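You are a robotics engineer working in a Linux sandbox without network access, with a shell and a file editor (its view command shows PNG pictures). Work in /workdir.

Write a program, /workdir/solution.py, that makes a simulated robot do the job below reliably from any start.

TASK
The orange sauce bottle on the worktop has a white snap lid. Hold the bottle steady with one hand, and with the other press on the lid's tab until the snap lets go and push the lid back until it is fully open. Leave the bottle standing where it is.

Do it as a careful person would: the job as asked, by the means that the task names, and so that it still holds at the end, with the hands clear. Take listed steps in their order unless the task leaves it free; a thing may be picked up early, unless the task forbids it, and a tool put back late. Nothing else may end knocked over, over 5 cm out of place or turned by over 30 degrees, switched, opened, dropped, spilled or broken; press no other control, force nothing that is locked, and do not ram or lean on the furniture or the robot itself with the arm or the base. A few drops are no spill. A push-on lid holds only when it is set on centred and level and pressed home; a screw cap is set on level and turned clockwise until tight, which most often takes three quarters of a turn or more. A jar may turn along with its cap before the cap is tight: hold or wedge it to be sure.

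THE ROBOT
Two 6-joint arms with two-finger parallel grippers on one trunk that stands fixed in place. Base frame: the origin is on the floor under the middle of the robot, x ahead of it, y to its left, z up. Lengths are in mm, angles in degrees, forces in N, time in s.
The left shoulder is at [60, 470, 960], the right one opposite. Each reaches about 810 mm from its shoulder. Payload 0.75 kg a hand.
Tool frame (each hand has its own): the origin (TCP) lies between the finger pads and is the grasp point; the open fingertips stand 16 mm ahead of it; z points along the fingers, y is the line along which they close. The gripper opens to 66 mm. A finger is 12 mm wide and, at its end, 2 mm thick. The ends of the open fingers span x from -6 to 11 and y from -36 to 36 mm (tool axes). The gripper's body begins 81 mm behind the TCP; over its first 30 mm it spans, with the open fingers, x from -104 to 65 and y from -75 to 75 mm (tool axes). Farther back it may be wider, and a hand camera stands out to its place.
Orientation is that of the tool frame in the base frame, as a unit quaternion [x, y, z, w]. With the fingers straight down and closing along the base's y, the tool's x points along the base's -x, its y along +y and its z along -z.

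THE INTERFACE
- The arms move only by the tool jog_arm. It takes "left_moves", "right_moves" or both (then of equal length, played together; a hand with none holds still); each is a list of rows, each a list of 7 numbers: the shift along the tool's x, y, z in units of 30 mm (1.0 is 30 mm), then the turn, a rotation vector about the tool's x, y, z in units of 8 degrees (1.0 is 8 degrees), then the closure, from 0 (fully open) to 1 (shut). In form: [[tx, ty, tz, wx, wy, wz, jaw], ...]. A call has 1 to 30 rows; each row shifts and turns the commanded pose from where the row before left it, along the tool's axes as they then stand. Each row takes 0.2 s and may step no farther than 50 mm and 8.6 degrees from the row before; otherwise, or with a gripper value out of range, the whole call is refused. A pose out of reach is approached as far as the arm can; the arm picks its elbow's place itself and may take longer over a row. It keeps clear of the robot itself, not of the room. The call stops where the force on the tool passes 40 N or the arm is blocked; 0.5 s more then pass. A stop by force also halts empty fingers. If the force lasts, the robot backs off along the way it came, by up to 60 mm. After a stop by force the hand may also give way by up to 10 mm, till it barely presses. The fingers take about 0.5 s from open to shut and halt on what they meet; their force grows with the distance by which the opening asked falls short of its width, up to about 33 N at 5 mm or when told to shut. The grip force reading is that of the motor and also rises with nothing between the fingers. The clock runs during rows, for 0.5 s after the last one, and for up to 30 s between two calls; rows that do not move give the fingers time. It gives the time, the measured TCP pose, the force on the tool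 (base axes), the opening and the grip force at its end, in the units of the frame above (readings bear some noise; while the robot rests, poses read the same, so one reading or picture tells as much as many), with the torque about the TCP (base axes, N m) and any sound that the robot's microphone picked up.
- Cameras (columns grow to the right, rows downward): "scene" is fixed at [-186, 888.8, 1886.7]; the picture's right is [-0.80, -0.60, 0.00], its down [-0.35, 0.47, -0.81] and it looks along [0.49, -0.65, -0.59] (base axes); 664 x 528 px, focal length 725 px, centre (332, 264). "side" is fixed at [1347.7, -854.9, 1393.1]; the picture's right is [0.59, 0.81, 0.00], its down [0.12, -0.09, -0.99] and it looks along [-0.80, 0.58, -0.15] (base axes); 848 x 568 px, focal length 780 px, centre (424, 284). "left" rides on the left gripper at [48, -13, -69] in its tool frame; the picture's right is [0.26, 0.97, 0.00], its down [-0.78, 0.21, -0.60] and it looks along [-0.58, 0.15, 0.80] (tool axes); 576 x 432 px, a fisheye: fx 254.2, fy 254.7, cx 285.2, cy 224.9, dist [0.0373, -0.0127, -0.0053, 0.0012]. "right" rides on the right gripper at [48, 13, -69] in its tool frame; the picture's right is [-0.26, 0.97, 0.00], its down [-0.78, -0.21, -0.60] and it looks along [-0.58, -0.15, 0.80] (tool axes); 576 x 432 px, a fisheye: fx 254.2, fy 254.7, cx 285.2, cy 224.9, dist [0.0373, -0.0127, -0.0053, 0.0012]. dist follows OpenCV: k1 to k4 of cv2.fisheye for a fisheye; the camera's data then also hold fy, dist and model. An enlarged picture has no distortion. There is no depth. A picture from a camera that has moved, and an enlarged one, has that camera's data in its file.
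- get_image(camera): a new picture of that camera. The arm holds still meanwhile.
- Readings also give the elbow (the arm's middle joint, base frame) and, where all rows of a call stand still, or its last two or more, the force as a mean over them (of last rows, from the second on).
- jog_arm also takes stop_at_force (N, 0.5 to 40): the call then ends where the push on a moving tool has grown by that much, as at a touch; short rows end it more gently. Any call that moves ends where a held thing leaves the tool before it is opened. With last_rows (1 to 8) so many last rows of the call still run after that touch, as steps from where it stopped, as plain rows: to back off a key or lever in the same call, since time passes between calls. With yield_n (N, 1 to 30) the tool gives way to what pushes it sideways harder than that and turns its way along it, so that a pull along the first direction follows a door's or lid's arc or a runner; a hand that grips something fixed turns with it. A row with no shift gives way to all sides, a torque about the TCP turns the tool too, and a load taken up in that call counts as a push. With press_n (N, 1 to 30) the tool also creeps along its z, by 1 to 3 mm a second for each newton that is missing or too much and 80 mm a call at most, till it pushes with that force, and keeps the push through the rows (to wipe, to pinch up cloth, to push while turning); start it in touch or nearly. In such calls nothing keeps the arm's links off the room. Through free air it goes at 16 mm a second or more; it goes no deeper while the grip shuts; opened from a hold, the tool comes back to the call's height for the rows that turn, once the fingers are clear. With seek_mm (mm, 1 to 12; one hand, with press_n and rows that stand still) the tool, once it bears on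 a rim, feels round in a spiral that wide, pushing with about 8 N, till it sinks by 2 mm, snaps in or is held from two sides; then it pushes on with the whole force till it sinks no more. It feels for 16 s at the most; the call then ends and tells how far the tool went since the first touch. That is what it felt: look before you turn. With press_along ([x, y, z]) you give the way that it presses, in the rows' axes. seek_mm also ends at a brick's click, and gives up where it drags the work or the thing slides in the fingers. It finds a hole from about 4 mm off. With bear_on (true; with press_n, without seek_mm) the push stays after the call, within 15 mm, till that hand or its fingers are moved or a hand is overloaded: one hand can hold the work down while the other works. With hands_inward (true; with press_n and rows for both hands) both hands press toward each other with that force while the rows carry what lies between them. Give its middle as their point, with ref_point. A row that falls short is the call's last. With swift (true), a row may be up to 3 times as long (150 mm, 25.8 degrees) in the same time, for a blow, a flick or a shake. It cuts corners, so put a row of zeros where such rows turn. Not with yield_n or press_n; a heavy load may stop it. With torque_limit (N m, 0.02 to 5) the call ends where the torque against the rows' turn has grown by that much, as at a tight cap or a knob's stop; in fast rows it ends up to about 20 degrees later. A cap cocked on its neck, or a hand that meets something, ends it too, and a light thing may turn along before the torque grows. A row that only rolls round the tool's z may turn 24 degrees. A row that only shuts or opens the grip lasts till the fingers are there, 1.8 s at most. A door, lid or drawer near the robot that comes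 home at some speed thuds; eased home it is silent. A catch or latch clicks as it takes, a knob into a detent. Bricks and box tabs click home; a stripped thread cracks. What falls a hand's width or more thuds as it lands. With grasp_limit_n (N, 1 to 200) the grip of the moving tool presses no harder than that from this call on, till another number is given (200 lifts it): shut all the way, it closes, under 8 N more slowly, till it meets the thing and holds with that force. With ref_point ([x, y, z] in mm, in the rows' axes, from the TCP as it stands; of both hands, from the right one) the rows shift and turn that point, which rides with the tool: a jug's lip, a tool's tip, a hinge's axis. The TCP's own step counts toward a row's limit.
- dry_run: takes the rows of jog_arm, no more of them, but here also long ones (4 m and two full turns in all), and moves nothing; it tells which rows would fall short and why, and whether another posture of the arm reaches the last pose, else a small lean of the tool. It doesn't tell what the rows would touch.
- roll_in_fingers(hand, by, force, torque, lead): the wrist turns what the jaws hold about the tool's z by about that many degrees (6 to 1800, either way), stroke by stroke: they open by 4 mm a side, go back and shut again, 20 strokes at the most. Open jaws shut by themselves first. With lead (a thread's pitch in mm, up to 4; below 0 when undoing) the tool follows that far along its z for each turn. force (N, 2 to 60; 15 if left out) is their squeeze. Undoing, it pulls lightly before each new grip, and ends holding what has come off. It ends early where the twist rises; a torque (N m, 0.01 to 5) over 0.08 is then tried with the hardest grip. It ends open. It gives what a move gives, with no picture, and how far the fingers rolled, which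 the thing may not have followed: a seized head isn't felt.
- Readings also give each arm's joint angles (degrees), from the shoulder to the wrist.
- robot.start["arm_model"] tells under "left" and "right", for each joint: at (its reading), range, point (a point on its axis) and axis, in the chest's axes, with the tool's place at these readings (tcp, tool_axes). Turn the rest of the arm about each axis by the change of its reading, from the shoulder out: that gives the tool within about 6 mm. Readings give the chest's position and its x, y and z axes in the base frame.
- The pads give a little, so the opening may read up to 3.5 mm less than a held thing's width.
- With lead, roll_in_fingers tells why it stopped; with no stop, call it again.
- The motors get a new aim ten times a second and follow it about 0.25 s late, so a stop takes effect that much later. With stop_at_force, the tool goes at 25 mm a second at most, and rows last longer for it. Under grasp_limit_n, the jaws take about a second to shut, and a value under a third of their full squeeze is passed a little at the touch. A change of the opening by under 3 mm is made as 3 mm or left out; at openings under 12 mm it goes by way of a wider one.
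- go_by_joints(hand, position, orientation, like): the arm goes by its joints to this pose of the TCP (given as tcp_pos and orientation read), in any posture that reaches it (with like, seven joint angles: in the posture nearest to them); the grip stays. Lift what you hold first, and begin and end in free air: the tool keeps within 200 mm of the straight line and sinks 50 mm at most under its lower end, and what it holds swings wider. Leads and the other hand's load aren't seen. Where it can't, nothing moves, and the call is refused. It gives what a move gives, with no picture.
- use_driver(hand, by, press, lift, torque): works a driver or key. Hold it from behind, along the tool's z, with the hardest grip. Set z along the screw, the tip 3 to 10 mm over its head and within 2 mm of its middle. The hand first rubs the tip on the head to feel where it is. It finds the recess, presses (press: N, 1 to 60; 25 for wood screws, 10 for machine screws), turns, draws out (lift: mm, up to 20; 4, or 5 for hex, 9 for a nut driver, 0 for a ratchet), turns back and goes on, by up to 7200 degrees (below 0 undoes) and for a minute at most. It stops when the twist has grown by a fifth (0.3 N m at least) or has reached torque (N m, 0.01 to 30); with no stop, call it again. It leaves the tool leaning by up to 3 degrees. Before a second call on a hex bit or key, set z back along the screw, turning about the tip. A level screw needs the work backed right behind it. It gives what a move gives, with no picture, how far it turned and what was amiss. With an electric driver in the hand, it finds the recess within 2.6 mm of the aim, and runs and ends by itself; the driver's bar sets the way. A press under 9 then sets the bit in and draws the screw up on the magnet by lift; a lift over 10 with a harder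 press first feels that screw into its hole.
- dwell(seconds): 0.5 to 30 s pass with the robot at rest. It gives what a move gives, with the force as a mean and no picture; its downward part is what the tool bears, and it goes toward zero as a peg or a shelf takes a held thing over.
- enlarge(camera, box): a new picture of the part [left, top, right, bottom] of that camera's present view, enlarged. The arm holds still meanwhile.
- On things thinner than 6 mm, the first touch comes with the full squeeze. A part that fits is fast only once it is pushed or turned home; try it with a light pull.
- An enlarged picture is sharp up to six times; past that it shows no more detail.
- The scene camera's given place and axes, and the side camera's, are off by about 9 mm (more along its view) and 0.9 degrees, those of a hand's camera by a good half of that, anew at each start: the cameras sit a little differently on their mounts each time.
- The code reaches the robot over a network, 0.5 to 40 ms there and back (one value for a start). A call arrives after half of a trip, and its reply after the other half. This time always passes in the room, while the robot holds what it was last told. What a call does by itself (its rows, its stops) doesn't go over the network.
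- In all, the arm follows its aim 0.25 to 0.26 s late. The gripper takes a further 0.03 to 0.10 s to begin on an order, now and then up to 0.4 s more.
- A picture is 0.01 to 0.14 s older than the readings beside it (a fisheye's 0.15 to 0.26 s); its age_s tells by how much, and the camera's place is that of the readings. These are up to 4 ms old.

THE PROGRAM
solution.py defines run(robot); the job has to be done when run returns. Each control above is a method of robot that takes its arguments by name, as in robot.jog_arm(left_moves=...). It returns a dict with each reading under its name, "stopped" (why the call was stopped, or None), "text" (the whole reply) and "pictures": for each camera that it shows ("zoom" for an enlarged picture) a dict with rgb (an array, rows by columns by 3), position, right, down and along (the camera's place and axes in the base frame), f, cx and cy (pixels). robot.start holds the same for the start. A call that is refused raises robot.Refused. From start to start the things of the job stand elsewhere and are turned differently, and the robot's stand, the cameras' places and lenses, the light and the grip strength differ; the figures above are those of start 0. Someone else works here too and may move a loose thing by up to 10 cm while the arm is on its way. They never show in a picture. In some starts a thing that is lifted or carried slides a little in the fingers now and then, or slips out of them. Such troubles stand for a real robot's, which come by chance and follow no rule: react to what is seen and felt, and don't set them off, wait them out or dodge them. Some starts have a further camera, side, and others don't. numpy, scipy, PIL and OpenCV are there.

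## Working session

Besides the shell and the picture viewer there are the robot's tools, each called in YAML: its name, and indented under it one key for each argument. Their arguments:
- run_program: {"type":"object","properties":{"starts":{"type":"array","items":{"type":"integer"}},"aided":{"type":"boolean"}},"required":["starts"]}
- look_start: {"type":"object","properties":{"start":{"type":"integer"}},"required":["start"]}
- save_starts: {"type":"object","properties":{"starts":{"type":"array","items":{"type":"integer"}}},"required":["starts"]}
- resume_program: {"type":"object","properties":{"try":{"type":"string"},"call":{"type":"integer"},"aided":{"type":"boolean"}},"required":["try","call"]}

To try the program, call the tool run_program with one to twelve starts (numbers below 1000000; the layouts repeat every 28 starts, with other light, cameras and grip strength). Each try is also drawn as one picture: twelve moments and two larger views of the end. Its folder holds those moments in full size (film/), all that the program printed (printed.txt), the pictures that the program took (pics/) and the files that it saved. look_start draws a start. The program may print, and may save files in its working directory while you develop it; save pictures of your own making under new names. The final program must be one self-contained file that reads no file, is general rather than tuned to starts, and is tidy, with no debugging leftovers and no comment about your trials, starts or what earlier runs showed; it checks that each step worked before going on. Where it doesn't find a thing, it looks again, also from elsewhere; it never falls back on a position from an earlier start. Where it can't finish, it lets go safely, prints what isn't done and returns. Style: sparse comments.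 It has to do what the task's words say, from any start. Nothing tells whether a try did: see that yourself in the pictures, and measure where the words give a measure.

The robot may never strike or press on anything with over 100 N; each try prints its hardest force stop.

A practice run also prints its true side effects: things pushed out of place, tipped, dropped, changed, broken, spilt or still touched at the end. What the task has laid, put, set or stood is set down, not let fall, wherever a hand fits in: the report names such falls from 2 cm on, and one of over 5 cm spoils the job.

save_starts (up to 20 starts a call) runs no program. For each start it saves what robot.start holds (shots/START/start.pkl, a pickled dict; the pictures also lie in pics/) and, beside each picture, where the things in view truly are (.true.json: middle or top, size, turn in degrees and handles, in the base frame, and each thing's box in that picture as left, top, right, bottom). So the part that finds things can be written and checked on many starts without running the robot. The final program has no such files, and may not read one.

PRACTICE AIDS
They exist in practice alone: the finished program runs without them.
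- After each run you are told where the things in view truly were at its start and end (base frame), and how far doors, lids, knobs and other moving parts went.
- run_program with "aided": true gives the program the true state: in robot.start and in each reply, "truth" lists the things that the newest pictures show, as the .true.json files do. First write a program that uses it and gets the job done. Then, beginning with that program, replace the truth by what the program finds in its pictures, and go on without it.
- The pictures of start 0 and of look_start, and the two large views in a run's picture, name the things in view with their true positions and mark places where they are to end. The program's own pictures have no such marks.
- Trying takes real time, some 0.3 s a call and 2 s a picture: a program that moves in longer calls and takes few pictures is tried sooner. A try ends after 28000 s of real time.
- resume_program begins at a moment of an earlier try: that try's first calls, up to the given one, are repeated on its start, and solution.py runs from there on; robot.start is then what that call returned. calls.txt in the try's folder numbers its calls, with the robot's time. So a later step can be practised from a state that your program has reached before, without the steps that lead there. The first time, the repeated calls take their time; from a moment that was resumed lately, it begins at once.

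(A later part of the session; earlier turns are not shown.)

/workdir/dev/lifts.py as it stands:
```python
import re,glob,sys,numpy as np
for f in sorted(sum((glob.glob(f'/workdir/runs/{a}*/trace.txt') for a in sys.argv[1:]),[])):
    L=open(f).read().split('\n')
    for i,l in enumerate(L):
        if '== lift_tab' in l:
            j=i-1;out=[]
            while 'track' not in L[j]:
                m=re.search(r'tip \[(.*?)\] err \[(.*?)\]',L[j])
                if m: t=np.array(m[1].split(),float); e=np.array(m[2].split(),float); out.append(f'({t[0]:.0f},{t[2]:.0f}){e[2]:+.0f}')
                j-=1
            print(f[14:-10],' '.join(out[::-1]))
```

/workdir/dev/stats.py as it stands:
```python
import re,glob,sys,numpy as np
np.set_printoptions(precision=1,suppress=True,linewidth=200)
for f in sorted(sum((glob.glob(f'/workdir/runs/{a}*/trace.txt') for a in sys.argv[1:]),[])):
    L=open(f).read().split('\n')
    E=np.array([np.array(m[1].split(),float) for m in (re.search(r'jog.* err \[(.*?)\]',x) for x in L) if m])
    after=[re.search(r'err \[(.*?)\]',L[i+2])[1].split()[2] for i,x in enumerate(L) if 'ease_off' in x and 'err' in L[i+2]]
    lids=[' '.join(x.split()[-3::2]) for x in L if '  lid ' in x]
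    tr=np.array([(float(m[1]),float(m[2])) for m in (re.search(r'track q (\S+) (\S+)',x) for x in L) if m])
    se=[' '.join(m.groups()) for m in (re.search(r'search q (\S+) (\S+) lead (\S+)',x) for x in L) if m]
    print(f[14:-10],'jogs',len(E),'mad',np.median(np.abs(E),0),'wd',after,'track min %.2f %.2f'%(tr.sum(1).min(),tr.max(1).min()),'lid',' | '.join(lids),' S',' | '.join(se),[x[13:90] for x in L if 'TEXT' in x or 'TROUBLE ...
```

run_program:
  starts: [52,53,54,55,56,57,59,60,61,62,97,75]
  aided: false

```text
start 52: the program ran to its end; ended at 121 s after 92 calls; force stops 0; side effects: none; picture: runs/022_start52/film.png
truly, at the start (base frame, mm): burger sauce bottle middle [570.0, 84.0, 1012.0], turned -150.0 degrees; burger sauce bottle flip lid middle [570.0, 84.0, 1114.0], turned to -0.0 degrees (shut 0.0, open 150.0)
truly, at the end (base frame, mm): burger sauce bottle middle [569.0, 84.0, 1012.0], turned -149.0 degrees; burger sauce bottle flip lid middle [589.0, 50.0, 1118.0], turned to 150.0 degrees (shut 0.0, open 150.0)
truly, parts that move: burger sauce bottle flip lid turns from 0 (shut) to 150 (open) degrees: -0 at the start, -0 to 150 on the way, 150 at the end
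left psi 5 hold -62; 4 62 148 148 The bottle stands and its lid is fully open (seen at 148 degrees).

start 53: the program ran to its end; ended at 112 s after 81 calls; force stops 0; side effects: none; picture: runs/022_start53/film.png
truly, at the start (base frame, mm): burger sauce bottle middle [464.0, -86.0, 1012.0], turned -147.0 degrees; burger sauce bottle flip lid middle [464.0, -86.0, 1114.0], turned to -0.0 degrees (shut 0.0, open 150.0)
truly, at the end (base frame, mm): burger sauce bottle middle [466.0, -85.0, 1012.0], turned -147.0 degrees; burger sauce bottle flip lid middle [488.0, -118.0, 1118.0], turned to 150.0 degrees (shut 0.0, open 150.0)
truly, parts that move: burger sauce bottle flip lid turns from 0 (shut) to 150 (open) degrees: -0 at the start, -0 to 150 on the way, 150 at the end; casserole drawer slides from 0 (shut) to 456 (open) mm: 0 at the start, 0 to 0 on the way, 0 at the end
left psi -15 hold -62; 2 60 148 146 The bottle stands and its lid is fully open (seen at 146 degrees).

start 54: the program ran to its end; ended at 108 s after 81 calls; force stops 0; side effects: none; picture: runs/022_start54/film.png
truly, at the start (base frame, mm): burger sauce bottle middle [344.0, -51.0, 1012.0], turned 90.0 degrees; burger sauce bottle flip lid middle [344.0, -51.0, 1114.0], turned to -0.0 degrees (shut 0.0, open 150.0)
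truly, at the end (base frame, mm): burger sauce bottle middle [344.0, -49.0, 1012.0], turned 88.0 degrees; burger sauce bottle flip lid middle [304.0, -47.0, 1118.0], turned to 150.0 degrees (shut 0.0, open 150.0)
truly, parts that move: burger sauce bottle flip lid turns from 0 (shut) to 150 (open) degrees: -0 at the start, -0 to 150 on the way, 150 at the end; casserole drawer slides from 0 (shut) to 456 (open) mm: 0 at the start, 0 to 0 on the way, 0 at the end
left psi 58 hold 71; 0 66 146 146 The bottle stands and its lid is fully open (seen at 146 degrees).

start 55: the program ran to its end; ended at 119 s after 86 calls; force stops 0; side effects: none; picture: runs/022_start55/film.png
truly, at the start (base frame, mm): burger sauce bottle middle [421.0, -137.0, 1012.0], turned -171.0 degrees; burger sauce bottle flip lid middle [421.0, -137.0, 1114.0], turned to -0.0 degrees (shut 0.0, open 150.0)
truly, at the end (base frame, mm): burger sauce bottle middle [423.0, -136.0, 1012.0], turned -170.0 degrees; burger sauce bottle flip lid middle [430.0, -175.0, 1118.0], turned to 149.5 degrees (shut 0.0, open 150.0)
truly, parts that move: burger sauce bottle flip lid turns from 0 (shut) to 150 (open) degrees: -0 at the start, -0 to 149.5 on the way, 149.5 at the end; casserole drawer slides from 0 (shut) to 456 (open) mm: 0 at the start, 0 to 0 on the way, 0 at the end
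left psi 8 hold -44; 2 58 148 150 The bottle stands and its lid is fully open (seen at 150 degrees).

start 56: the program ran to its end; ended at 120 s after 89 calls; force stops 0; side effects: none; picture: runs/022_start56/film.png
truly, at the start (base frame, mm): burger sauce bottle middle [538.0, 18.0, 1012.0], turned -105.0 degrees; burger sauce bottle flip lid middle [538.0, 18.0, 1114.0], turned to -0.0 degrees (shut 0.0, open 150.0)
truly, at the end (base frame, mm): burger sauce bottle middle [539.0, 18.0, 1012.0], turned -105.0 degrees; burger sauce bottle flip lid middle [577.0, 8.0, 1118.0], turned to 150.0 degrees (shut 0.0, open 150.0)
truly, parts that move: burger sauce bottle flip lid turns from 0 (shut) to 150 (open) degrees: -0 at the start, -0 to 150 on the way, 150 at the end; casserole drawer slides from 0 (shut) to 456 (open) mm: 0 at the start, 0 to 0 on the way, 0 at the end
left psi -8 hold -84; 2 64 150 150 The bottle stands and its lid is fully open (seen at 150 degrees).

start 57: the program ran to its end; ended at 118 s after 87 calls; force stops 0; side effects: none; picture: runs/022_start57/film.png
truly, at the start (base frame, mm): burger sauce bottle middle [529.0, -64.0, 1012.0], turned -163.0 degrees; burger sauce bottle flip lid middle [529.0, -64.0, 1114.0], turned to -0.0 degrees (shut 0.0, open 150.0)
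truly, at the end (base frame, mm): burger sauce bottle middle [528.0, -63.0, 1012.0], turned -161.0 degrees; burger sauce bottle flip lid middle [541.0, -101.0, 1117.0], turned to 150.0 degrees (shut 0.0, open 150.0)
truly, parts that move: burger sauce bottle flip lid turns from 0 (shut) to 150 (open) degrees: -0 at the start, -0 to 150 on the way, 150 at the end; casserole drawer slides from 0 (shut) to 456 (open) mm: 0 at the start, 0 to 0 on the way, 0 at the end
left psi 8 hold -54; 2 60 146 148 The bottle stands and its lid is fully open (seen at 148 degrees).

start 59: the program ran to its end; ended at 117 s after 85 calls; force stops 0; side effects: none; picture: runs/022_start59/film.png
truly, at the start (base frame, mm): burger sauce bottle middle [402.0, 21.0, 1012.0], turned -48.0 degrees; burger sauce bottle flip lid middle [402.0, 21.0, 1114.0], turned to -0.0 degrees (shut 0.0, open 150.0)
truly, at the end (base frame, mm): burger sauce bottle middle [405.0, 19.0, 1012.0], turned -49.0 degrees; burger sauce bottle flip lid middle [435.0, 45.0, 1118.0], turned to 149.1 degrees (shut 0.0, open 150.0)
truly, parts that move: burger sauce bottle flip lid turns from 0 (shut) to 150 (open) degrees: -0 at the start, -0 to 149.1 on the way, 149.1 at the end; casserole drawer slides from 0 (shut) to 456 (open) mm: 0 at the start, 0 to 0 on the way, 0 at the end
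right psi 0 hold 68; 2 56 148 148 The bottle stands and its lid is fully open (seen at 148 degrees).

start 60: the program ran to its end; ended at 118 s after 87 calls; force stops 0; side effects: none; picture: runs/022_start60/film.png
truly, at the start (base frame, mm): burger sauce bottle middle [531.0, -18.0, 1012.0], turned 175.0 degrees; burger sauce bottle flip lid middle [531.0, -18.0, 1114.0], turned to -0.0 degrees (shut 0.0, open 150.0)
truly, at the end (base frame, mm): burger sauce bottle middle [529.0, -19.0, 1012.0], turned 175.0 degrees; burger sauce bottle flip lid middle [526.0, -59.0, 1118.0], turned to 150.0 degrees (shut 0.0, open 150.0)
truly, parts that move: burger sauce bottle flip lid turns from 0 (shut) to 150 (open) degrees: -0 at the start, -0 to 150 on the way, 150 at the end
left psi 16 hold -50; 2 62 144 146 The bottle stands and its lid is fully open (seen at 146 degrees).

start 61: the program ran to its end; ended at 122 s after 90 calls; force stops 0; side effects: none; picture: runs/022_start61/film.png
truly, at the start (base frame, mm): burger sauce bottle middle [523.0, -21.0, 1012.0], turned -95.0 degrees; burger sauce bottle flip lid middle [523.0, -21.0, 1114.0], turned to -0.0 degrees (shut 0.0, open 150.0)
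truly, at the end (base frame, mm): burger sauce bottle middle [525.0, -20.0, 1012.0], turned -95.0 degrees; burger sauce bottle flip lid middle [564.0, -23.0, 1118.0], turned to 150.0 degrees (shut 0.0, open 150.0)
truly, parts that move: burger sauce bottle flip lid turns from 0 (shut) to 150 (open) degrees: -0 at the start, -0 to 150 on the way, 150 at the end; casserole drawer slides from 0 (shut) to 456 (open) mm: 0 at the start, 0 to 0 on the way, 0 at the end
left psi -22 hold -91; 2 58 146 150 The bottle stands and its lid is fully open (seen at 150 degrees).

start 62: the program ran to its end; ended at 125 s after 94 calls; force stops 0; side effects: none; picture: runs/022_start62/film.png
truly, at the start (base frame, mm): burger sauce bottle middle [478.0, -100.0, 1012.0], turned 18.0 degrees; burger sauce bottle flip lid middle [478.0, -100.0, 1114.0], turned to -0.0 degrees (shut 0.0, open 150.0)
truly, at the end (base frame, mm): burger sauce bottle middle [476.0, -101.0, 1012.0], turned 18.0 degrees; burger sauce bottle flip lid middle [464.0, -64.0, 1118.0], turned to 150.0 degrees (shut 0.0, open 150.0)
truly, parts that move: burger sauce bottle flip lid turns from 0 (shut) to 150 (open) degrees: -0 at the start, -0 to 150 on the way, 150 at the end; casserole drawer slides from 0 (shut) to 456 (open) mm: 0 at the start, 0 to 0 on the way, 0 at the end
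right psi -23 hold 33; 2 62 148 150 The bottle stands and its lid is fully open (seen at 150 degrees).

start 97: the program ran to its end; ended at 120 s after 90 calls; force stops 0; side effects: none; picture: runs/022_start97/film.png
truly, at the start (base frame, mm): burger sauce bottle middle [316.0, -184.0, 1012.0], turned -84.0 degrees; burger sauce bottle flip lid middle [316.0, -184.0, 1114.0], turned to -0.0 degrees (shut 0.0, open 150.0)
truly, at the end (base frame, mm): burger sauce bottle middle [316.0, -184.0, 1012.0], turned -85.0 degrees; burger sauce bottle flip lid middle [355.0, -181.0, 1118.0], turned to 149.5 degrees (shut 0.0, open 150.0)
truly, parts that move: burger sauce bottle flip lid turns from 0 (shut) to 150 (open) degrees: -0 at the start, -0 to 149.5 on the way, 149.5 at the end; casserole drawer slides from 0 (shut) to 456 (open) mm: 0 at the start, 0 to 0 on the way, 0 at the end
right psi 19 hold 89; 2 54 148 150 The bottle stands and its lid is fully open (seen at 150 degrees).

start 75: the program ran to its end; ended at 123 s after 90 calls; force stops 0; side effects: none; picture: runs/022_start75/film.png
truly, at the start (base frame, mm): burger sauce bottle middle [524.0, 63.0, 1012.0], turned -46.0 degrees; burger sauce bottle flip lid middle [524.0, 63.0, 1114.0], turned to -0.0 degrees (shut 0.0, open 150.0)
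truly, at the end (base frame, mm): burger sauce bottle middle [523.0, 63.0, 1012.0], turned -47.0 degrees; burger sauce bottle flip lid middle [552.0, 90.0, 1118.0], turned to 150.0 degrees (shut 0.0, open 150.0)
truly, parts that move: burger sauce bottle flip lid turns from 0 (shut) to 150 (open) degrees: -0 at the start, -0 to 150 on the way, 150 at the end; casserole drawer slides from 0 (shut) to 456 (open) mm: 0 at the start, 0 to 0 on the way, 0 at the end
right psi 22 hold 83; 2 56 150 148 The bottle stands and its lid is fully open (seen at 148 degrees).
```

```bash
cd /workdir; python3 dev/stats.py 022; python3 dev/lifts.py 022
```

```text
022_start52 jogs 49 mad [0.6 0.9 1.5] wd ['3.7'] track min 0.98 0.81 lid 0.73 0.69 | 0.61 0.27 | 0.88 0.37 | 0.85 0.37  S 0.88 0.90 0.70 | 0.86 0.86 0.68 | 0.84 0.97 0.69 []
022_start53 jogs 44 mad [0.4 0.9 2. ] wd ['-3.6'] track min 0.85 0.77 lid 0.71 0.44 | 0.62 0.35 | 0.89 0.38 | 0.94 0.48  S 0.98 0.85 0.87 | 0.79 0.77 0.65 | 0.79 0.97 0.61 []
022_start54 jogs 44 mad [0.9 0.5 1.4] wd ['-4.9'] track min 0.93 0.83 lid 0.64 0.37 | 0.74 0.53 | 0.90 0.70 | 0.91 0.72  S 0.89 0.97 0.67 | 0.69 0.94 0.47 | 0.70 0.95 0.52 []
022_start55 jogs 49 mad [0.6 0.8 2. ] wd ['-0.5'] track min 1.09 0.76 lid 0.62 0.15 | 0.61 0.36 | 0.88 0.32 | 0.86 0.35  S 0.80 0.61 0.63 | 0.77 0.76 0.68 | 0.89 1.00 0.67 []
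022_start56 jogs 48 mad [0.8 1.2 2.4] wd ['-2.4'] track min 0.92 0.77 lid 0.65 0.62 | 0.67 0.31 | 0.79 0.24 | 0.77 0.39  S 0.78 0.97 0.63 | 0.78 0.91 0.62 | 0.70 0.89 0.57 []
022_start57 jogs 48 mad [0.6 0.9 1.9] wd ['-1.3'] track min 0.84 0.73 lid 0.72 0.32 | 0.58 0.23 | 0.85 0.35 | 0.91 0.38  S 0.89 0.88 0.72 | 0.76 0.64 0.66 | 0.87 1.00 0.69 []
022_start59 jogs 48 mad [1.  0.7 1.4] wd ['-2.9'] track min 1.19 0.80 lid 0.68 0.60 | 0.57 0.27 | 0.86 0.32 | 0.88 0.35  S 0.96 0.98 0.83 | 0.67 0.98 0.68 | 0.77 0.67 0.54 []
022_start60 jogs 48 mad [0.6 0.9 2.5] wd ['-3.1'] track min 1.16 0.71 lid 0.68 0.38 | 0.50 0.21 | 0.84 0.40 | 0.86 0.43  S 0.92 0.82 0.74 | 0.84 0.70 0.69 | 0.76 0.93 0.58 []
022_start61 jogs 51 mad [1.2 1.1 2.1] wd ['2.9'] track min 1.34 0.80 lid 0.63 0.55 | 0.61 0.36 | 0.81 0.38 | 0.79 0.35  S 0.93 0.98 0.72 | 0.94 0.93 0.55 | 0.54 0.91 0.29 []
022_start62 jogs 54 mad [0.8 1.3 2.1] wd ['2.'] track min 1.00 0.81 lid 0.69 0.55 | 0.75 0.45 | 0.86 0.48 | 0.78 0.42  S 0.66 0.81 0.53 | 0.84 1.00 0.63 | 0.90 0.90 0.70 []
022_start75 jogs 49 mad [0.7 0.9 1.7] wd ['-1.2'] track min 1.00 0.67 lid 0.69 0.42 | 0.57 0.41 | 0.85 0.41 | 0.90 0.49  S 0.75 0.92 0.62 | 0.77 0.99 0.65 | 0.65 0.62 0.47 []
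022_start97 jogs 50 mad [0.8 1.2 1.5] wd ['-1.4'] track min 1.41 0.82 lid 0.64 0.53 | 0.64 0.44 | 0.82 0.43 | 0.82 0.37  S 0.93 1.00 0.73 | 0.88 0.95 0.69 | 0.61 0.81 0.46 []
022_start52 (22,218)+15 (29,218)+1 (24,217)+8 (24,209)+1 (16,219)+2 (8,223)-0 (0,228)+2
022_start53 (19,197)-4 (19,209)+6 (15,224)+7 (15,224)+6 (7,224)+0 (0,229)+2
022_start54 (22,209)+7 (16,226)+9 (18,206)-11 (7,224)+1 (-1,228)+1
022_start55 (19,197)-4 (18,197)-6 (20,216)+12 (28,218)+2 (24,209)+1 (22,207)-1 (15,221)+3 (9,228)+5 (6,221)-2 (0,226)-0
022_start56 (22,218)+15 (28,221)+3 (20,205)-4 (22,210)+1 (14,224)+7 (14,220)+2 (7,227)+4 (-0,231)+4 (0,228)+2
022_start57 (20,216)+13 (24,213)-2 (22,208)+0 (14,217)-0 (8,224)+0 (0,226)-0
022_start59 (18,198)+2 (16,216)+12 (19,221)+5 (24,210)+2 (15,216)-2 (6,219)-4 (7,222)-1 (0,228)+1 (-0,226)-1
022_start60 (21,204)+1 (16,221)+3 (10,229)+6 (8,223)-0 (-1,226)-1
022_start61 (18,199)+3 (17,206)+1 (12,225)+8 (11,217)-0 (7,231)+8 (7,230)+6 (-1,232)+5 (-1,229)+2
022_start62 (21,197)-3 (21,216)+12 (29,218)+3 (25,210)+2 (22,208)-0 (15,212)-5 (15,221)+4 (7,227)+4 (1,229)+2
022_start75 (20,197)-5 (22,217)+13 (29,218)+1 (24,216)+7 (21,208)-1 (22,205)-4 (17,218)+0 (8,227)+4 (-1,225)-2
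022_start97 (18,198)-3 (18,215)+11 (24,217)+2 (22,212)+4 (22,202)-5 (23,207)-0 (15,219)+2 (10,223)-0 (1,226)-0
```

```bash
cd /workdir && ls && cat dev/build.sh && wc -l src/*.py && cat dev/faults.py
```

```text
dev
pics
runs
shots
solution.py
src
src_v1
src_v2
start0
cd /workdir; cat src/a_vision.py src/b_arm.py src/c_job.py > /tmp/sol.py
if [ "$1" = final ]; then cp /tmp/sol.py solution.py; else cat /tmp/sol.py dev/trace.py > solution.py; fi
python3 -m py_compile solution.py; rm -rf __pycache__
  477 src/a_vision.py
  262 src/b_arm.py
  275 src/c_job.py
 1014 total

_FIRED = []
def _fault(robot):
    b = [x for x in robot.start['truth'] if x['name'] == 'burger sauce bottle'][0]['centre']
    return {402: 'shift', 523: 'half', 478: 'blind', 428: 'tab', 496: 'shift2', 487: 'final', 510: 'smallshift', 567: 'blind'}.get(int(round(b[0])))
_run2 = run
def run(robot):
    fault = _fault(robot); print('FAULT', fault)
    def once():
        if _FIRED: return False
        _FIRED.append(1); return True
    if fault in ('shift', 'shift2', 'smallshift'):
        f = Job.take_hold
        def g(self, *a):
            if once():
                for h in self.hands: h.bottle = h.bottle.shifted({'shift': np.array([60., 70, 0]), 'shift2': np.array([-30., -85, 0]), 'smallshift': np.array([22., 12, 0])}[fault])
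            return f(self, *a)
        Job.take_hold = g
    if fault == 'half':
        f = Job.fold_lid
        def g(self):
            if once(): raise Trouble('injected')
            return f(self)
        Job.fold_lid = g
    if fault == 'final':
        f = Job.attempt
        def g(self):
            f(self)
            if once(): raise Trouble('injected')
        Job.attempt = g
    if fault == 'tab':
        f = Hand.nudge
        def g(self, s):
            f(self, s)
            if self.force[2] < -10 and once(): raise Trouble('injected')
        Hand.nudge = g
    if fault == 'blind':
        global likely_places
        lp = likely_places
        likely_places = lambda v, *a: lp(v, *a) if v.data.get('model') == 'fisheye' else []
    _run2(robot)
```

```bash
cd /workdir && cat src/a_vision.py
```

```text
"""Open the sauce bottle's snap lid: one hand holds the bottle, the other lifts the tab and folds the lid back."""
from collections import namedtuple
from contextlib import suppress
from itertools import product

import cv2
import numpy as np
from scipy.ndimage import map_coordinates
from scipy.spatial.transform import Rotation

UP = np.array([0.0, 0.0, 1.0])

# Bottle frame (mm): origin under the middle of the foot, z up, x toward the tab.
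BODY_Z = [0, 3, 8, 20, 35, 50, 65, 80, 95, 110, 122, 130, 138, 146, 155, 165, 173, 178, 183]
BODY_X = [17.7, 23.3, 25.8, 25.4, 25.4, 24.8, 23.6, 23.1, 24.6, 25.4,
          25.7, 25.3, 23.5, 20.6, 19.6, 19.6, 18.2, 16.8, 16.8]
BODY_Y = [33.1, 38.0, 40.4, 40.4, 40.4, 40.2, 37.4, 37.1, 39.6, 40.5,
          40.4, 39.8, 37.2, 32.5, 27.9, 22.6, 18.3, 16.8, 16.8]
BODY_POWER = ([0, 60, 125, 150, 183], [2.5, 2.7, 2.6, 2.65, 1.85])
LABELS = [(0.0, 65.7, 26.8, 113.0), (180.0, 56.0, 31.0, 100.0)]  # middle and half angle, bottom, top
CAP_RADIUS, CAP_BOTTOM, SEAM, CAP_TOP, CAP_BEVEL = 20.0, 182.3, 195.6, 206.7, 3.2
HINGE = np.array([-20.0, 0.0, 197.5])
TAB_CORNERS = np.array(list(product((18.0, 24.5), (-7.0, 7.0), (197.0, 200.5))))
AJAR, FULLY_OPEN, LID_TOLERANCE = 35.0, 150.0, 9.0

# Finger wedge in the tool frame: its end, and how it grows per mm behind the end.
TIP_Z, TIP_TOP, TIP_BOTTOM, TIP_INNER, TIP_OUTER = 16.7, 8.1, -2.0, 0.8, 1.2
TOP_SLOPE, BOTTOM_SLOPE, SIDE_SLOPE = 0.22, 0.18, 0.39
TIP_MIDDLE = (TIP_TOP + TIP_BOTTOM) / 2

# Degrees by which waist, shoulder and elbow trail their command when they turn backward and forward.
PLAY = np.array([[-0.15, 0.05, -0.8], [0.15, 0.45, -0.02]])
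PLAY_PER_METRE = np.array([[0.0, -4.9, 0.0], [0.0, -1.4, 0.0]])  # of the hand's distance from the waist
STILL = [0.0] * 6

WORKTOP_MIDDLE, WORKTOP_SPAN = np.array([500.0, 0.0, 914.0]), (400, 550)  # the region that is searched
HOLD_HEIGHT, FOLD_PITCH = 163.0, 5.0
HOLD_DOWN_FORCE, MOST_LIFT_FORCE, STOP_FORCE, BLOCKED_FORCE = 18.0, 28.0, 8.0, 18.0
ATTEMPTS = 4


class Trouble(Exception):
    """A step did not work."""


def unit(v):
    return v / np.linalg.norm(v, axis=-1, keepdims=True)


def wrap(degrees):
    return (degrees + 180.0) % 360.0 - 180.0


def turn(rotation_vector):
    return Rotation.from_rotvec(rotation_vector, degrees=True).as_matrix()


def turn_between(a, b):
    return Rotation.from_matrix(b @ a.T).as_rotvec(degrees=True)


def heading(degrees):
    a = np.radians(degrees)
    return np.stack([np.cos(a), np.sin(a), np.zeros_like(a)], -1)


def azimuth(v):
    return np.degrees(np.arctan2(v[1], v[0]))


class Pose(namedtuple("Pose", "p R")):
    def __call__(self, points):
        return np.asarray(points, float) @ self.R.T + self.p

    def __matmul__(self, other):
        return Pose(self(other.p), self.R @ other.R)

    def inverse(self):
        return Pose(-self.p @ self.R, self.R.T)

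    def shifted(self, by):
        return Pose(self.p + by, self.R)

    def backed(self, mm):
        return self.shifted(-mm * self.R[:, 2])


def swing(point, rotation_vector):
    """The motion that turns about an axis through point."""
    rotation = turn(rotation_vector)
    return Pose(point - rotation @ point, rotation)


# ---------------------------------------------------------------- pictures

def camera_of(picture):
    axes = np.column_stack([picture[k] for k in ("right", "down", "along")])
    return Pose(np.array(picture["position"], float), Rotation.from_matrix(axes).as_matrix())


class View:
    """A picture with its camera, and the colour measures that the fits use."""

    def __init__(self, picture, camera=None):
        self.data = picture
        self.position, self.axes = camera or camera_of(picture)
        self.rgb = picture["rgb"].astype(np.float32) + 4
        self.size = np.array(self.rgb.shape[1::-1])
        r, g, b = self.rgb.transpose(2, 0, 1)
        self.orange = np.clip((1.45 - (g + b) / r) / 0.7, 0, 1) * np.clip((r - 40) / 40, 0, 1)
        self.sauce = np.clip((self.orange - 0.45) / 0.35, 0, 1)
        self.bright = b / np.percentile(b, 99.5)
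        self.white = np.clip((b / r - 0.6) / 0.15, 0, 1) * np.clip((self.bright - 0.3) / 0.15, 0, 1)
        self.dark = 1 - np.clip((2 * r - b) / np.percentile(r, 80), 0, 1)

    def project(self, points):
        c = self.data
        x, y, z = np.moveaxis((points - self.position) @ self.axes, -1, 0)
        if c.get("model") == "fisheye":
            radius = np.hypot(x, y) + 1e-9
            angle = np.arctan2(radius, z)
            scale = angle * np.polyval([*c["dist"][::-1], 1.0], angle ** 2) / radius
        else:
            scale = 1 / np.maximum(z, 1.0)
        return np.stack([c["cx"] + c["f"] * x * scale, c["cy"] + c.get("fy", c["f"]) * y * scale], -1)

    def pixels_per_mm(self, point):
        return self.data["f"] / np.linalg.norm(point - self.position)

    def shows(self, pixels):
        return ((pixels > 3) & (pixels < self.size - 3)).all(-1)

    def outward(self, points, normals):
        pixels = self.project(points)
        return pixels, unit(self.project(points + 0.1 * normals) - pixels)

    def box_round(self, points, margin):
        pixels = self.project(points)
        middle = (pixels.min(0) + pixels.max(0)) / 2
        half = np.ptp(pixels, axis=0).max() / 2 + margin * self.pixels_per_mm(points.mean(0))
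        half = min(half, self.size.min() / 2 - 1)
        middle = np.clip(middle, half, self.size - half)
        return [int(v) for v in (*(middle - half), *(middle + half))]


def sample(layer, pixels):
    return map_coordinates(layer, [pixels[..., 1] - 0.5, pixels[..., 0] - 0.5], order=1, mode="nearest")


def hull_mask(view, points):
    mask = np.zeros(view.rgb.shape[:2], np.float32)
    return cv2.fillConvexPoly(mask, cv2.convexHull(view.project(points).astype(np.int32)), 1.0)


def find_steps(layer, pixels, normals, reach):
    """Offset and height of the strongest drop of the layer along each normal."""
    width = int(np.clip(reach / 2, 4, 12))
    count = int(2 * reach)
    offsets = 0.5 * np.arange(-count - width, count + width + 1)
    line = pixels[:, None] + normals[:, None] * offsets[:, None]
    beside = 1.5 * (normals[:, ::-1] * [1, -1])[:, None]
    profile = sum(sample(layer, line + k * beside) for k in (-1, 0, 1)) / 3
    ramp = np.linspace(0.3, 1, width)
    drop = np.lib.stride_tricks.sliding_window_view(profile, 2 * width + 1, axis=1) @ np.r_[ramp, 0, -ramp[::-1]]
    drop /= ramp.sum()
    best = np.clip((drop * (1 - 0.3 * np.linspace(-1, 1, drop.shape[1]) ** 2)).argmax(1), 1, drop.shape[1] - 2)
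    a, b, c = (drop[np.arange(len(drop)), best + k] for k in (-1, 0, 1))
    return 0.5 * (best - count + np.clip(0.5 * (a - c) / np.minimum(a - 2 * b + c, -1e-6), -1, 1)), b


def robust_solve(residuals, start, spread, scale):
    """Gauss-Newton with Cauchy weights and a prior of the given spread round zero."""
    x = np.array(start, float)
    for _ in range(4):
        r = residuals(x)
        jacobian = np.stack([(residuals(x + 1e-3 * e) - r) / 1e-3 for e in np.eye(len(x))], 1)
        weight = 0.3 / (scale ** 2 + r ** 2)
        prior = 1 / np.square(spread)
        normal = jacobian.T @ (jacobian * weight[:, None]) + np.diag(prior)
        x -= np.linalg.solve(normal, jacobian.T @ (weight * r) + prior * x)
    return x


# ---------------------------------------------------------------- the bottle's shape

def body_point(z, angle):
    c, s = np.cos(np.radians(angle)), np.sin(np.radians(angle))
    power = np.interp(z, *BODY_POWER)
    k = (np.abs(c) ** power + np.abs(s) ** power) ** (-1 / power)
    return np.stack([np.interp(z, BODY_Z, BODY_X) * k * c, np.interp(z, BODY_Z, BODY_Y) * k * s, z + 0 * c], -1)


def body_frame(z, angle):
    """Point, sideways tangent, upward tangent and normal of the body's surface."""
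    sideways = unit(body_point(z, angle + 1) - body_point(z, angle - 1))
    upward = unit(body_point(z + 1.5, angle) - body_point(z - 1.5, angle))
    return body_point(z, angle), sideways, upward, unit(np.cross(sideways, upward))


def on_label(z, angle, grow=0.0):
    return np.any([(np.abs(wrap(angle - middle)) < half + 2 * grow) & (z > low - grow) & (z < high + grow)
                   for middle, half, low, high in LABELS], axis=0)


def label_borders():
    """Points on the labels' edges, with tangent, surface normal and the direction into the label."""
    parts = []
    for middle, half, low, high in LABELS:
        across, upward = middle + np.linspace(-0.9, 0.9, 16) * half, np.linspace(low + 4, high - 4, 12)
        for z, sign in ((low, 1), (high, -1)):
            point, sideways, up, normal = body_frame(np.full(16, z), across)
            parts.append((point, sideways, normal, sign * up))
        for sign in (1, -1):
            point, sideways, up, normal = body_frame(upward, np.full(12, middle - sign * half))
            parts.append((point, up, normal, sign * sideways))
    return [np.concatenate(part) for part in zip(*parts)]


GRID_Z, GRID_ANGLE = np.meshgrid(np.arange(7.0, 181, 3.5), np.arange(0.0, 361, 6), indexing="ij")
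GRID_POINT, _, _, GRID_NORMAL = body_frame(GRID_Z, GRID_ANGLE)
BORDERS = label_borders()
BOTTLE_BOX = np.array([[x, y, z] for x in (-25, 25) for y in (-35, 35) for z in (0, CAP_TOP)])
CAP_BOX = np.array([[x, y, z] for x in (-20, 20) for y in (-20, 20) for z in (165, CAP_TOP)])
LID_BOX = np.array([[x, y, z] for x in (-55, 20) for y in (-20, 20) for z in (150, 235)])


def edge_normals(points, tangents, toward, eye):
    normals = unit(np.cross(points - eye, tangents))
    return normals * np.sign((normals * toward).sum(-1, keepdims=True))


def body_edges(eye):
    """Edges with orange on their inner side as seen from eye (bottle frame): points and outward normals."""
    facing = ((eye - GRID_POINT) * GRID_NORMAL).sum(-1)
    i, j = np.nonzero(facing[:, :-1] * facing[:, 1:] < 0)
    z, angle = GRID_Z[i, j], GRID_ANGLE[i, j] + 6 * facing[i, j] / (facing[i, j] - facing[i, j + 1])
    keep = ~on_label(z, angle, 4.0)
    outline, _, _, outline_normals = body_frame(z[keep], angle[keep])

    foot, sideways, _, normal = body_frame(np.full(36, 2.5), np.arange(0.0, 360, 10))
    keep = (unit(eye - foot) * unit(normal * [1, 1, 0])).sum(-1) > 0.2
    foot, foot_normals = foot[keep], edge_normals(foot[keep], sideways[keep], -UP, eye)

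    border, tangent, normal, inward = BORDERS
    keep = (unit(eye - border) * normal).sum(-1) > 0.2
    border, border_normals = border[keep], edge_normals(border[keep], tangent[keep], inward[keep], eye)

    points = np.concatenate([outline, foot, border])
    normals = np.concatenate([outline_normals, foot_normals, border_normals])
    probe = (points + 0.8 * normals)[:, None] + unit(eye - points)[:, None] * np.arange(4.0, 100, 6)[:, None]
    x, y, z = np.moveaxis(probe, -1, 0)
    power = np.interp(z, *BODY_POWER)
    spread = np.abs(x / np.interp(z, BODY_Z, BODY_X)) ** power + np.abs(y / np.interp(z, BODY_Z, BODY_Y)) ** power
    hidden = np.where(z < CAP_BOTTOM, spread < 0.97, (np.hypot(x, y) < CAP_RADIUS + 1) & (z < CAP_TOP)).any(1)
    return points[~hidden], normals[~hidden]


def cap_edges(eye, lid_shut):
    """The white cap's outline as seen from eye: points and outward normals."""
    radial = heading(np.arange(0.0, 360, 6))
    tangent = np.cross(UP, radial)
    near = radial @ eye > CAP_RADIUS
    points = [CAP_RADIUS * radial[near] + CAP_BOTTOM * UP]
    normals = [edge_normals(points[0], tangent[near], -UP, eye)]
    flank = np.degrees(np.arccos(min(CAP_RADIUS / np.hypot(*eye[:2]), 1.0)))
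    heights = np.arange(CAP_BOTTOM + 1.5, CAP_TOP - CAP_BEVEL if lid_shut else SEAM - 1, 1.5)
    for side in heading(azimuth(eye) + np.array([-flank, flank])):
        points.append(CAP_RADIUS * side + heights[:, None] * UP)
        normals.append(np.tile(side, (len(heights), 1)))
    if lid_shut:
        far = ~near if eye[2] > CAP_TOP else near
        core = (CAP_RADIUS - CAP_BEVEL) * radial[far] + (CAP_TOP - CAP_BEVEL) * UP
        normals.append(edge_normals(core + CAP_BEVEL * UP, tangent[far], UP, eye))
        points.append(core + CAP_BEVEL * normals[-1])
    return np.concatenate(points), np.concatenate(normals)


# ---------------------------------------------------------------- finding the bottle

Fit = namedtuple("Fit", "pose body cap")  # with the shares of the body's and the cap's edges that were found


def fit_bottle(view, guess, reaches, spread=(30.0, 4.0, 15.0), lid_shut=True, covered=None):
    """Fit the bottle's pose to the picture's edges. spread: how far place, lean and turn may be off."""
    pivot = 160 * UP

    def pose_of(x):
        return guess @ swing(pivot, x[3:]).shifted(x[:3])

    x = np.zeros(6)
    for reach in reaches:
        pose = pose_of(x)
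        eye = pose.inverse()(view.position)
        body, cap = body_edges(eye), cap_edges(eye, lid_shut)
        points, normals = (np.concatenate(pair) for pair in zip(body, cap))
        is_cap = np.arange(len(points)) >= len(body[0])
        pixels, outward = view.outward(pose(points), normals @ pose.R.T)
        scale = view.pixels_per_mm(pose(pivot))
        offset, height = np.zeros((2, len(points)))
        for layer, part in ((view.orange, ~is_cap), (view.bright, is_cap)):
            offset[part], height[part] = find_steps(layer, pixels[part], outward[part], max(reach * scale, 2.0))
        found = pixels + offset[:, None] * outward
        in_sight = view.shows(pixels)
        if covered is not None:
            in_sight &= sample(covered, pixels) < 0.5
        good = in_sight & (height > np.where(is_cap, 0.1, 0.22))

        def residuals(x):
            return ((view.project(pose_of(x)(points[good])) - found[good]) * outward[good]).sum(1) / scale

        x = robust_solve(residuals, x, np.repeat(spread, [3, 2, 1]), max(reach / 5, 0.3))
    close = np.zeros(len(points), bool)
    close[good] = np.abs(residuals(x)) < max(0.8, 1.0 / scale)
    return Fit(pose_of(x), *(close[part].sum() / max((in_sight & part).sum(), 20) for part in (~is_cap, is_cap)))


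def likely_places(view, middle, span, lifts):
    """Places for the bottle's foot where the picture shows an orange column under a white top, best first."""
    steps = [np.arange(-s, s + 1, 7.0) for s in span]
    feet = middle + np.stack(np.meshgrid(*steps, lifts), -1).reshape(-1, 3)
    across = unit(np.cross(UP, feet - view.position))

    def mean(layer, spots):
        pixels = np.stack([view.project(feet + side * across + z * UP) for side, z in spots])
        return (sample(cv2.GaussianBlur(layer, (0, 0), 1.5), pixels) * view.shows(pixels)).mean(0)

    inner = [(0, 168), (-11, 160), (11, 160), (-17, 140), (0, 140), (17, 140), (0, 15)]
    outer = [(side * s, z) for side in (-1, 1) for s, z in ((0, 215), (30, 195), (34, 175), (52, 135), (52, 20))]
    top = [(-10, 200), (0, 200), (10, 200)]
    score = mean(view.sauce, inner) + 0.5 * mean(view.white, top) - mean(view.sauce, outer)
    places = []
    while len(places) < 2 and score.max() > 0.55:
        places.append(feet[score.argmax()])
        score[np.linalg.norm(feet - places[-1], axis=1) < 60] = 0
    return places


def slide_bottle(view, guess, layers):
    """Shift the guess to where the colours on the two sides of its edges match best. Gives match and pose."""
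    eye = guess.inverse()(view.position)
    ray = unit(guess(130 * UP) - view.position)
    across = unit(np.cross(ray, UP))
    steps = np.arange(-32.0, 33, 4)
    shifts = np.stack(np.meshgrid(steps, steps, np.arange(-36.0, 37, 12)), -1).reshape(-1, 3)
    shifts = shifts @ np.array([across, np.cross(ray, across), ray])
    match = 0.0
    for (points, normals), layer, weight in zip((body_edges(eye), cap_edges(eye, True)), layers, (1.0, 0.7)):
        inner, outer = (view.project(guess(points[::3] + mm * normals[::3]) + shifts[:, None]) for mm in (-4, 4))
        match = match + weight * (sample(layer, inner) - sample(layer, outer)).mean(1)
    return match.max(), guess.shifted(shifts[match.argmax()])


def front_label_vote(view, pose, covered):
    """From -1 to 1: whether the taller label, over which the tab lies, is on the pose's front."""
    z, angle = (a.ravel() for a in np.meshgrid([105.0, 107.0, 111.0], np.r_[-52:53:4.0, 128:233:4.0]))
    points, _, _, normals = body_frame(z, angle)
    pixels = view.project(pose(points))
    facing = (unit(pose.inverse()(view.position) - points) * normals).sum(1)
    weight = np.clip(facing - 0.15, 0, 0.3) * view.shows(pixels) * (sample(view.dark, pixels) < 0.4)
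    if covered is not None:
        weight *= 1 - sample(covered, pixels)
    votes = np.where(angle < 90, 1, -1) * (1 - 2 * sample(view.sauce, pixels))
    return weight @ votes / max(weight.sum(), 2.0)


def search_bottle(view, foot, covered=None):
    """Try every turn of the bottle near foot. Gives the best fit and its lead over the one turned half round."""
    def quality(fit):
        return fit.body + 0.3 * fit.cap + 0.2 * front_label_vote(view, fit.pose, covered)

    blur = 2 * view.pixels_per_mm(foot + 130 * UP)
    layers = [cv2.GaussianBlur(layer, (0, 0), blur) for layer in (view.sauce, view.white - view.sauce)]
    slid = [slide_bottle(view, Pose(foot, turn(yaw * UP)), layers) for yaw in range(0, 360, 30)]
    slid.sort(key=lambda match_and_pose: -match_and_pose[0])
    best = max((fit_bottle(view, pose, (12, 9, 6, 4, 2), covered=covered) for _, pose in slid[:6]), key=quality).pose
    pair = [fit_bottle(view, best @ swing(UP, yaw * UP), (6, 4, 2, 1.5), covered=covered) for yaw in (0, 180)]
    pair.sort(key=quality, reverse=True)
    return pair[0], quality(pair[0]) - quality(pair[1])


def lid_edges(eye):
    """The lid's rim and the outline of its top as seen from eye (frame of the shut lid): points and tangents."""
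    radial = heading(np.arange(0.0, 360, 5))
    tangent = np.cross(UP, radial)
    near = radial @ eye > CAP_RADIUS
    rim, top = near | (eye[2] < SEAM), ~near if eye[2] > CAP_TOP else near
    core = (CAP_RADIUS - CAP_BEVEL) * radial[top] + (CAP_TOP - CAP_BEVEL) * UP
    outline = core + CAP_BEVEL * edge_normals(core + CAP_BEVEL * UP, tangent[top], UP, eye)
    return np.vstack([CAP_RADIUS * radial[rim] + SEAM * UP, outline]), np.vstack([tangent[rim], tangent[top]])


def lid_match(view, bottle, covered, angles):
    """How well a lid at each of the angles explains the picture's edges and white area."""
    ring = heading(np.arange(0.0, 360, 10))
    layers = ((CAP_RADIUS, SEAM), (CAP_RADIUS, CAP_TOP - CAP_BEVEL), (CAP_RADIUS - CAP_BEVEL, CAP_TOP))
    dome = np.concatenate([radius * ring + z * UP for radius, z in layers])
    collar = np.concatenate([CAP_RADIUS * ring + z * UP for z in (CAP_BOTTOM, SEAM)])
    scale = view.pixels_per_mm(bottle(HINGE))
    whiteness = (view.white - 0.5) * (1 - covered) * (1 - hull_mask(view, bottle(collar)))
    lid_area = np.pi * (CAP_RADIUS * scale) ** 2
    slopes = np.gradient(cv2.GaussianBlur(np.log(view.rgb[..., 2] + 10), (0, 0), 0.6 * scale), 1 / scale)[::-1]

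    def match(lid):
        points, tangents = lid_edges(lid.inverse()(view.position))
        pixels, along = view.outward(lid(points), tangents @ lid.R.T)
        across = along[:, ::-1] * [1, -1]
        slope = np.stack([sample(s, pixels + np.multiply.outer([-0.6, 0, 0.6], scale * across)) for s in slopes], -1)
        edge, clutter = (slope * across).sum(-1) ** 2, 4 * (slope * along).sum(-1) ** 2
        clean = np.array([0.25, 0.5, 0.25]) @ ((edge - clutter) / (edge + clutter + 0.05 ** 2))
        weight = 1 - sample(covered, pixels)
        inside = np.maximum(hull_mask(view, lid(dome)), hull_mask(view, lid(TAB_CORNERS)))
        return clean @ weight / max(weight.sum(), 40) + 0.5 * (whiteness * inside).sum() / lid_area

    return np.array([match(bottle @ swing(HINGE, [0, -angle, 0])) for angle in angles])


def lid_angle(view, bottle, covered, last_angle):
    """The lid's angle in the picture. As glare is white too, a leap from shut to far back needs a clear lead."""
    angles = np.arange(0.0, FULLY_OPEN + 11, 2)
    ray = unit(bottle(CAP_BOTTOM * UP) - view.position)
    match = np.max([lid_match(view, bottle.shifted(mm * ray), covered, angles) for mm in (0, 2.5, 5)], axis=0)
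    return angles[(match - 0.15 * ((angles > 100) & (last_angle < AJAR))).argmax()]


# ---------------------------------------------------------------- the fingers as their camera sees them

def finger_section(depth, gap):
    """Top, bottom, inner and outer face of the +y finger, depth mm behind its end."""
    return (TIP_TOP + TOP_SLOPE * depth, TIP_BOTTOM - BOTTOM_SLOPE * depth,
            gap / 2 + TIP_INNER + 0 * depth, gap / 2 + TIP_OUTER + SIDE_SLOPE * depth)


def finger_outline(gap):
    """Points on the open fingers' outline, their tangents and directions away from the finger (tool frame)."""
    rows = []
    for mirror in (np.array([1, 1, 1]), np.array([1, -1, 1])):
        for depth in np.arange(1.5, 24, 1.5):
            top, bottom, inner, outer = finger_section(depth, gap)
            rows.append(mirror * np.array([[top, outer, TIP_Z - depth], [TOP_SLOPE, SIDE_SLOPE, -1], [0, 1, 1]]))
            rows.append(mirror * np.array([[bottom, inner, TIP_Z - depth], [BOTTOM_SLOPE, 0, 1], [0, -1, 0]]))
        for x in np.linspace(TIP_BOTTOM + 1.5, TIP_TOP - 1.5, 8):
            rows.append(mirror * np.array([[x, gap / 2 + TIP_INNER, TIP_Z], [1, 0, 0], [0, 0, 1]]))
    return np.array(rows).transpose(1, 0, 2)


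def fit_mount(view, tool, gap):
    """How far the hand's camera sits from its given place (tool axes), and the share of finger edges found."""
    points, tangents, away = finger_outline(gap)
    normals = edge_normals(points, tangents, away, tool.inverse()(view.position)) @ tool.R.T
    outward = view.outward(tool(points), normals)[1]
    shifts = np.stack(np.meshgrid(*[np.arange(-16, 16.1, 1.6)] * 3), -1).reshape(-1, 3)
    pixels = view.project(tool(points - shifts[:, None]))
    scale = view.pixels_per_mm(tool(TIP_Z * UP))
    blurred = cv2.GaussianBlur(view.dark, (0, 0), 0.7 * scale)
    contrast = sample(blurred, pixels - 1.2 * scale * outward) - sample(blurred, pixels + 1.2 * scale * outward)
    x = shifts[contrast.sum(1).argmax()]
    for reach in (3.0, 1.5, 1.0):
        pixels = view.project(tool(points - x))
        offset, height = find_steps(view.dark, pixels, outward, reach * scale)
        good = height > 0.15
        found = (pixels + offset[:, None] * outward)[good]

        def residuals(x):
            return ((view.project(tool(points[good] - x)) - found) * outward[good]).sum(1) / scale

        x = robust_solve(residuals, x, np.full(3, 5.0), reach / 5)
    return x, (np.abs(residuals(x)) < 0.4).sum() / len(points)


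def finger_mask(view, tool, gap):
    """Where the hand's own fingers cover its picture."""
    depth = np.linspace(0, 50, 11)
    top, bottom, inner, outer = finger_section(depth, gap)
    corners = np.concatenate([np.stack([x, y, TIP_Z - depth], 1) for x in (top, bottom) for y in (inner, outer)])
    mask = np.maximum(*(hull_mask(view, tool(corners * [1, side, 1])) for side in (1, -1)))
    grow = 2 * int(1.5 * view.pixels_per_mm(tool(TIP_Z * UP))) + 1
    return cv2.dilate(mask, np.ones((grow, grow), np.uint8))
```

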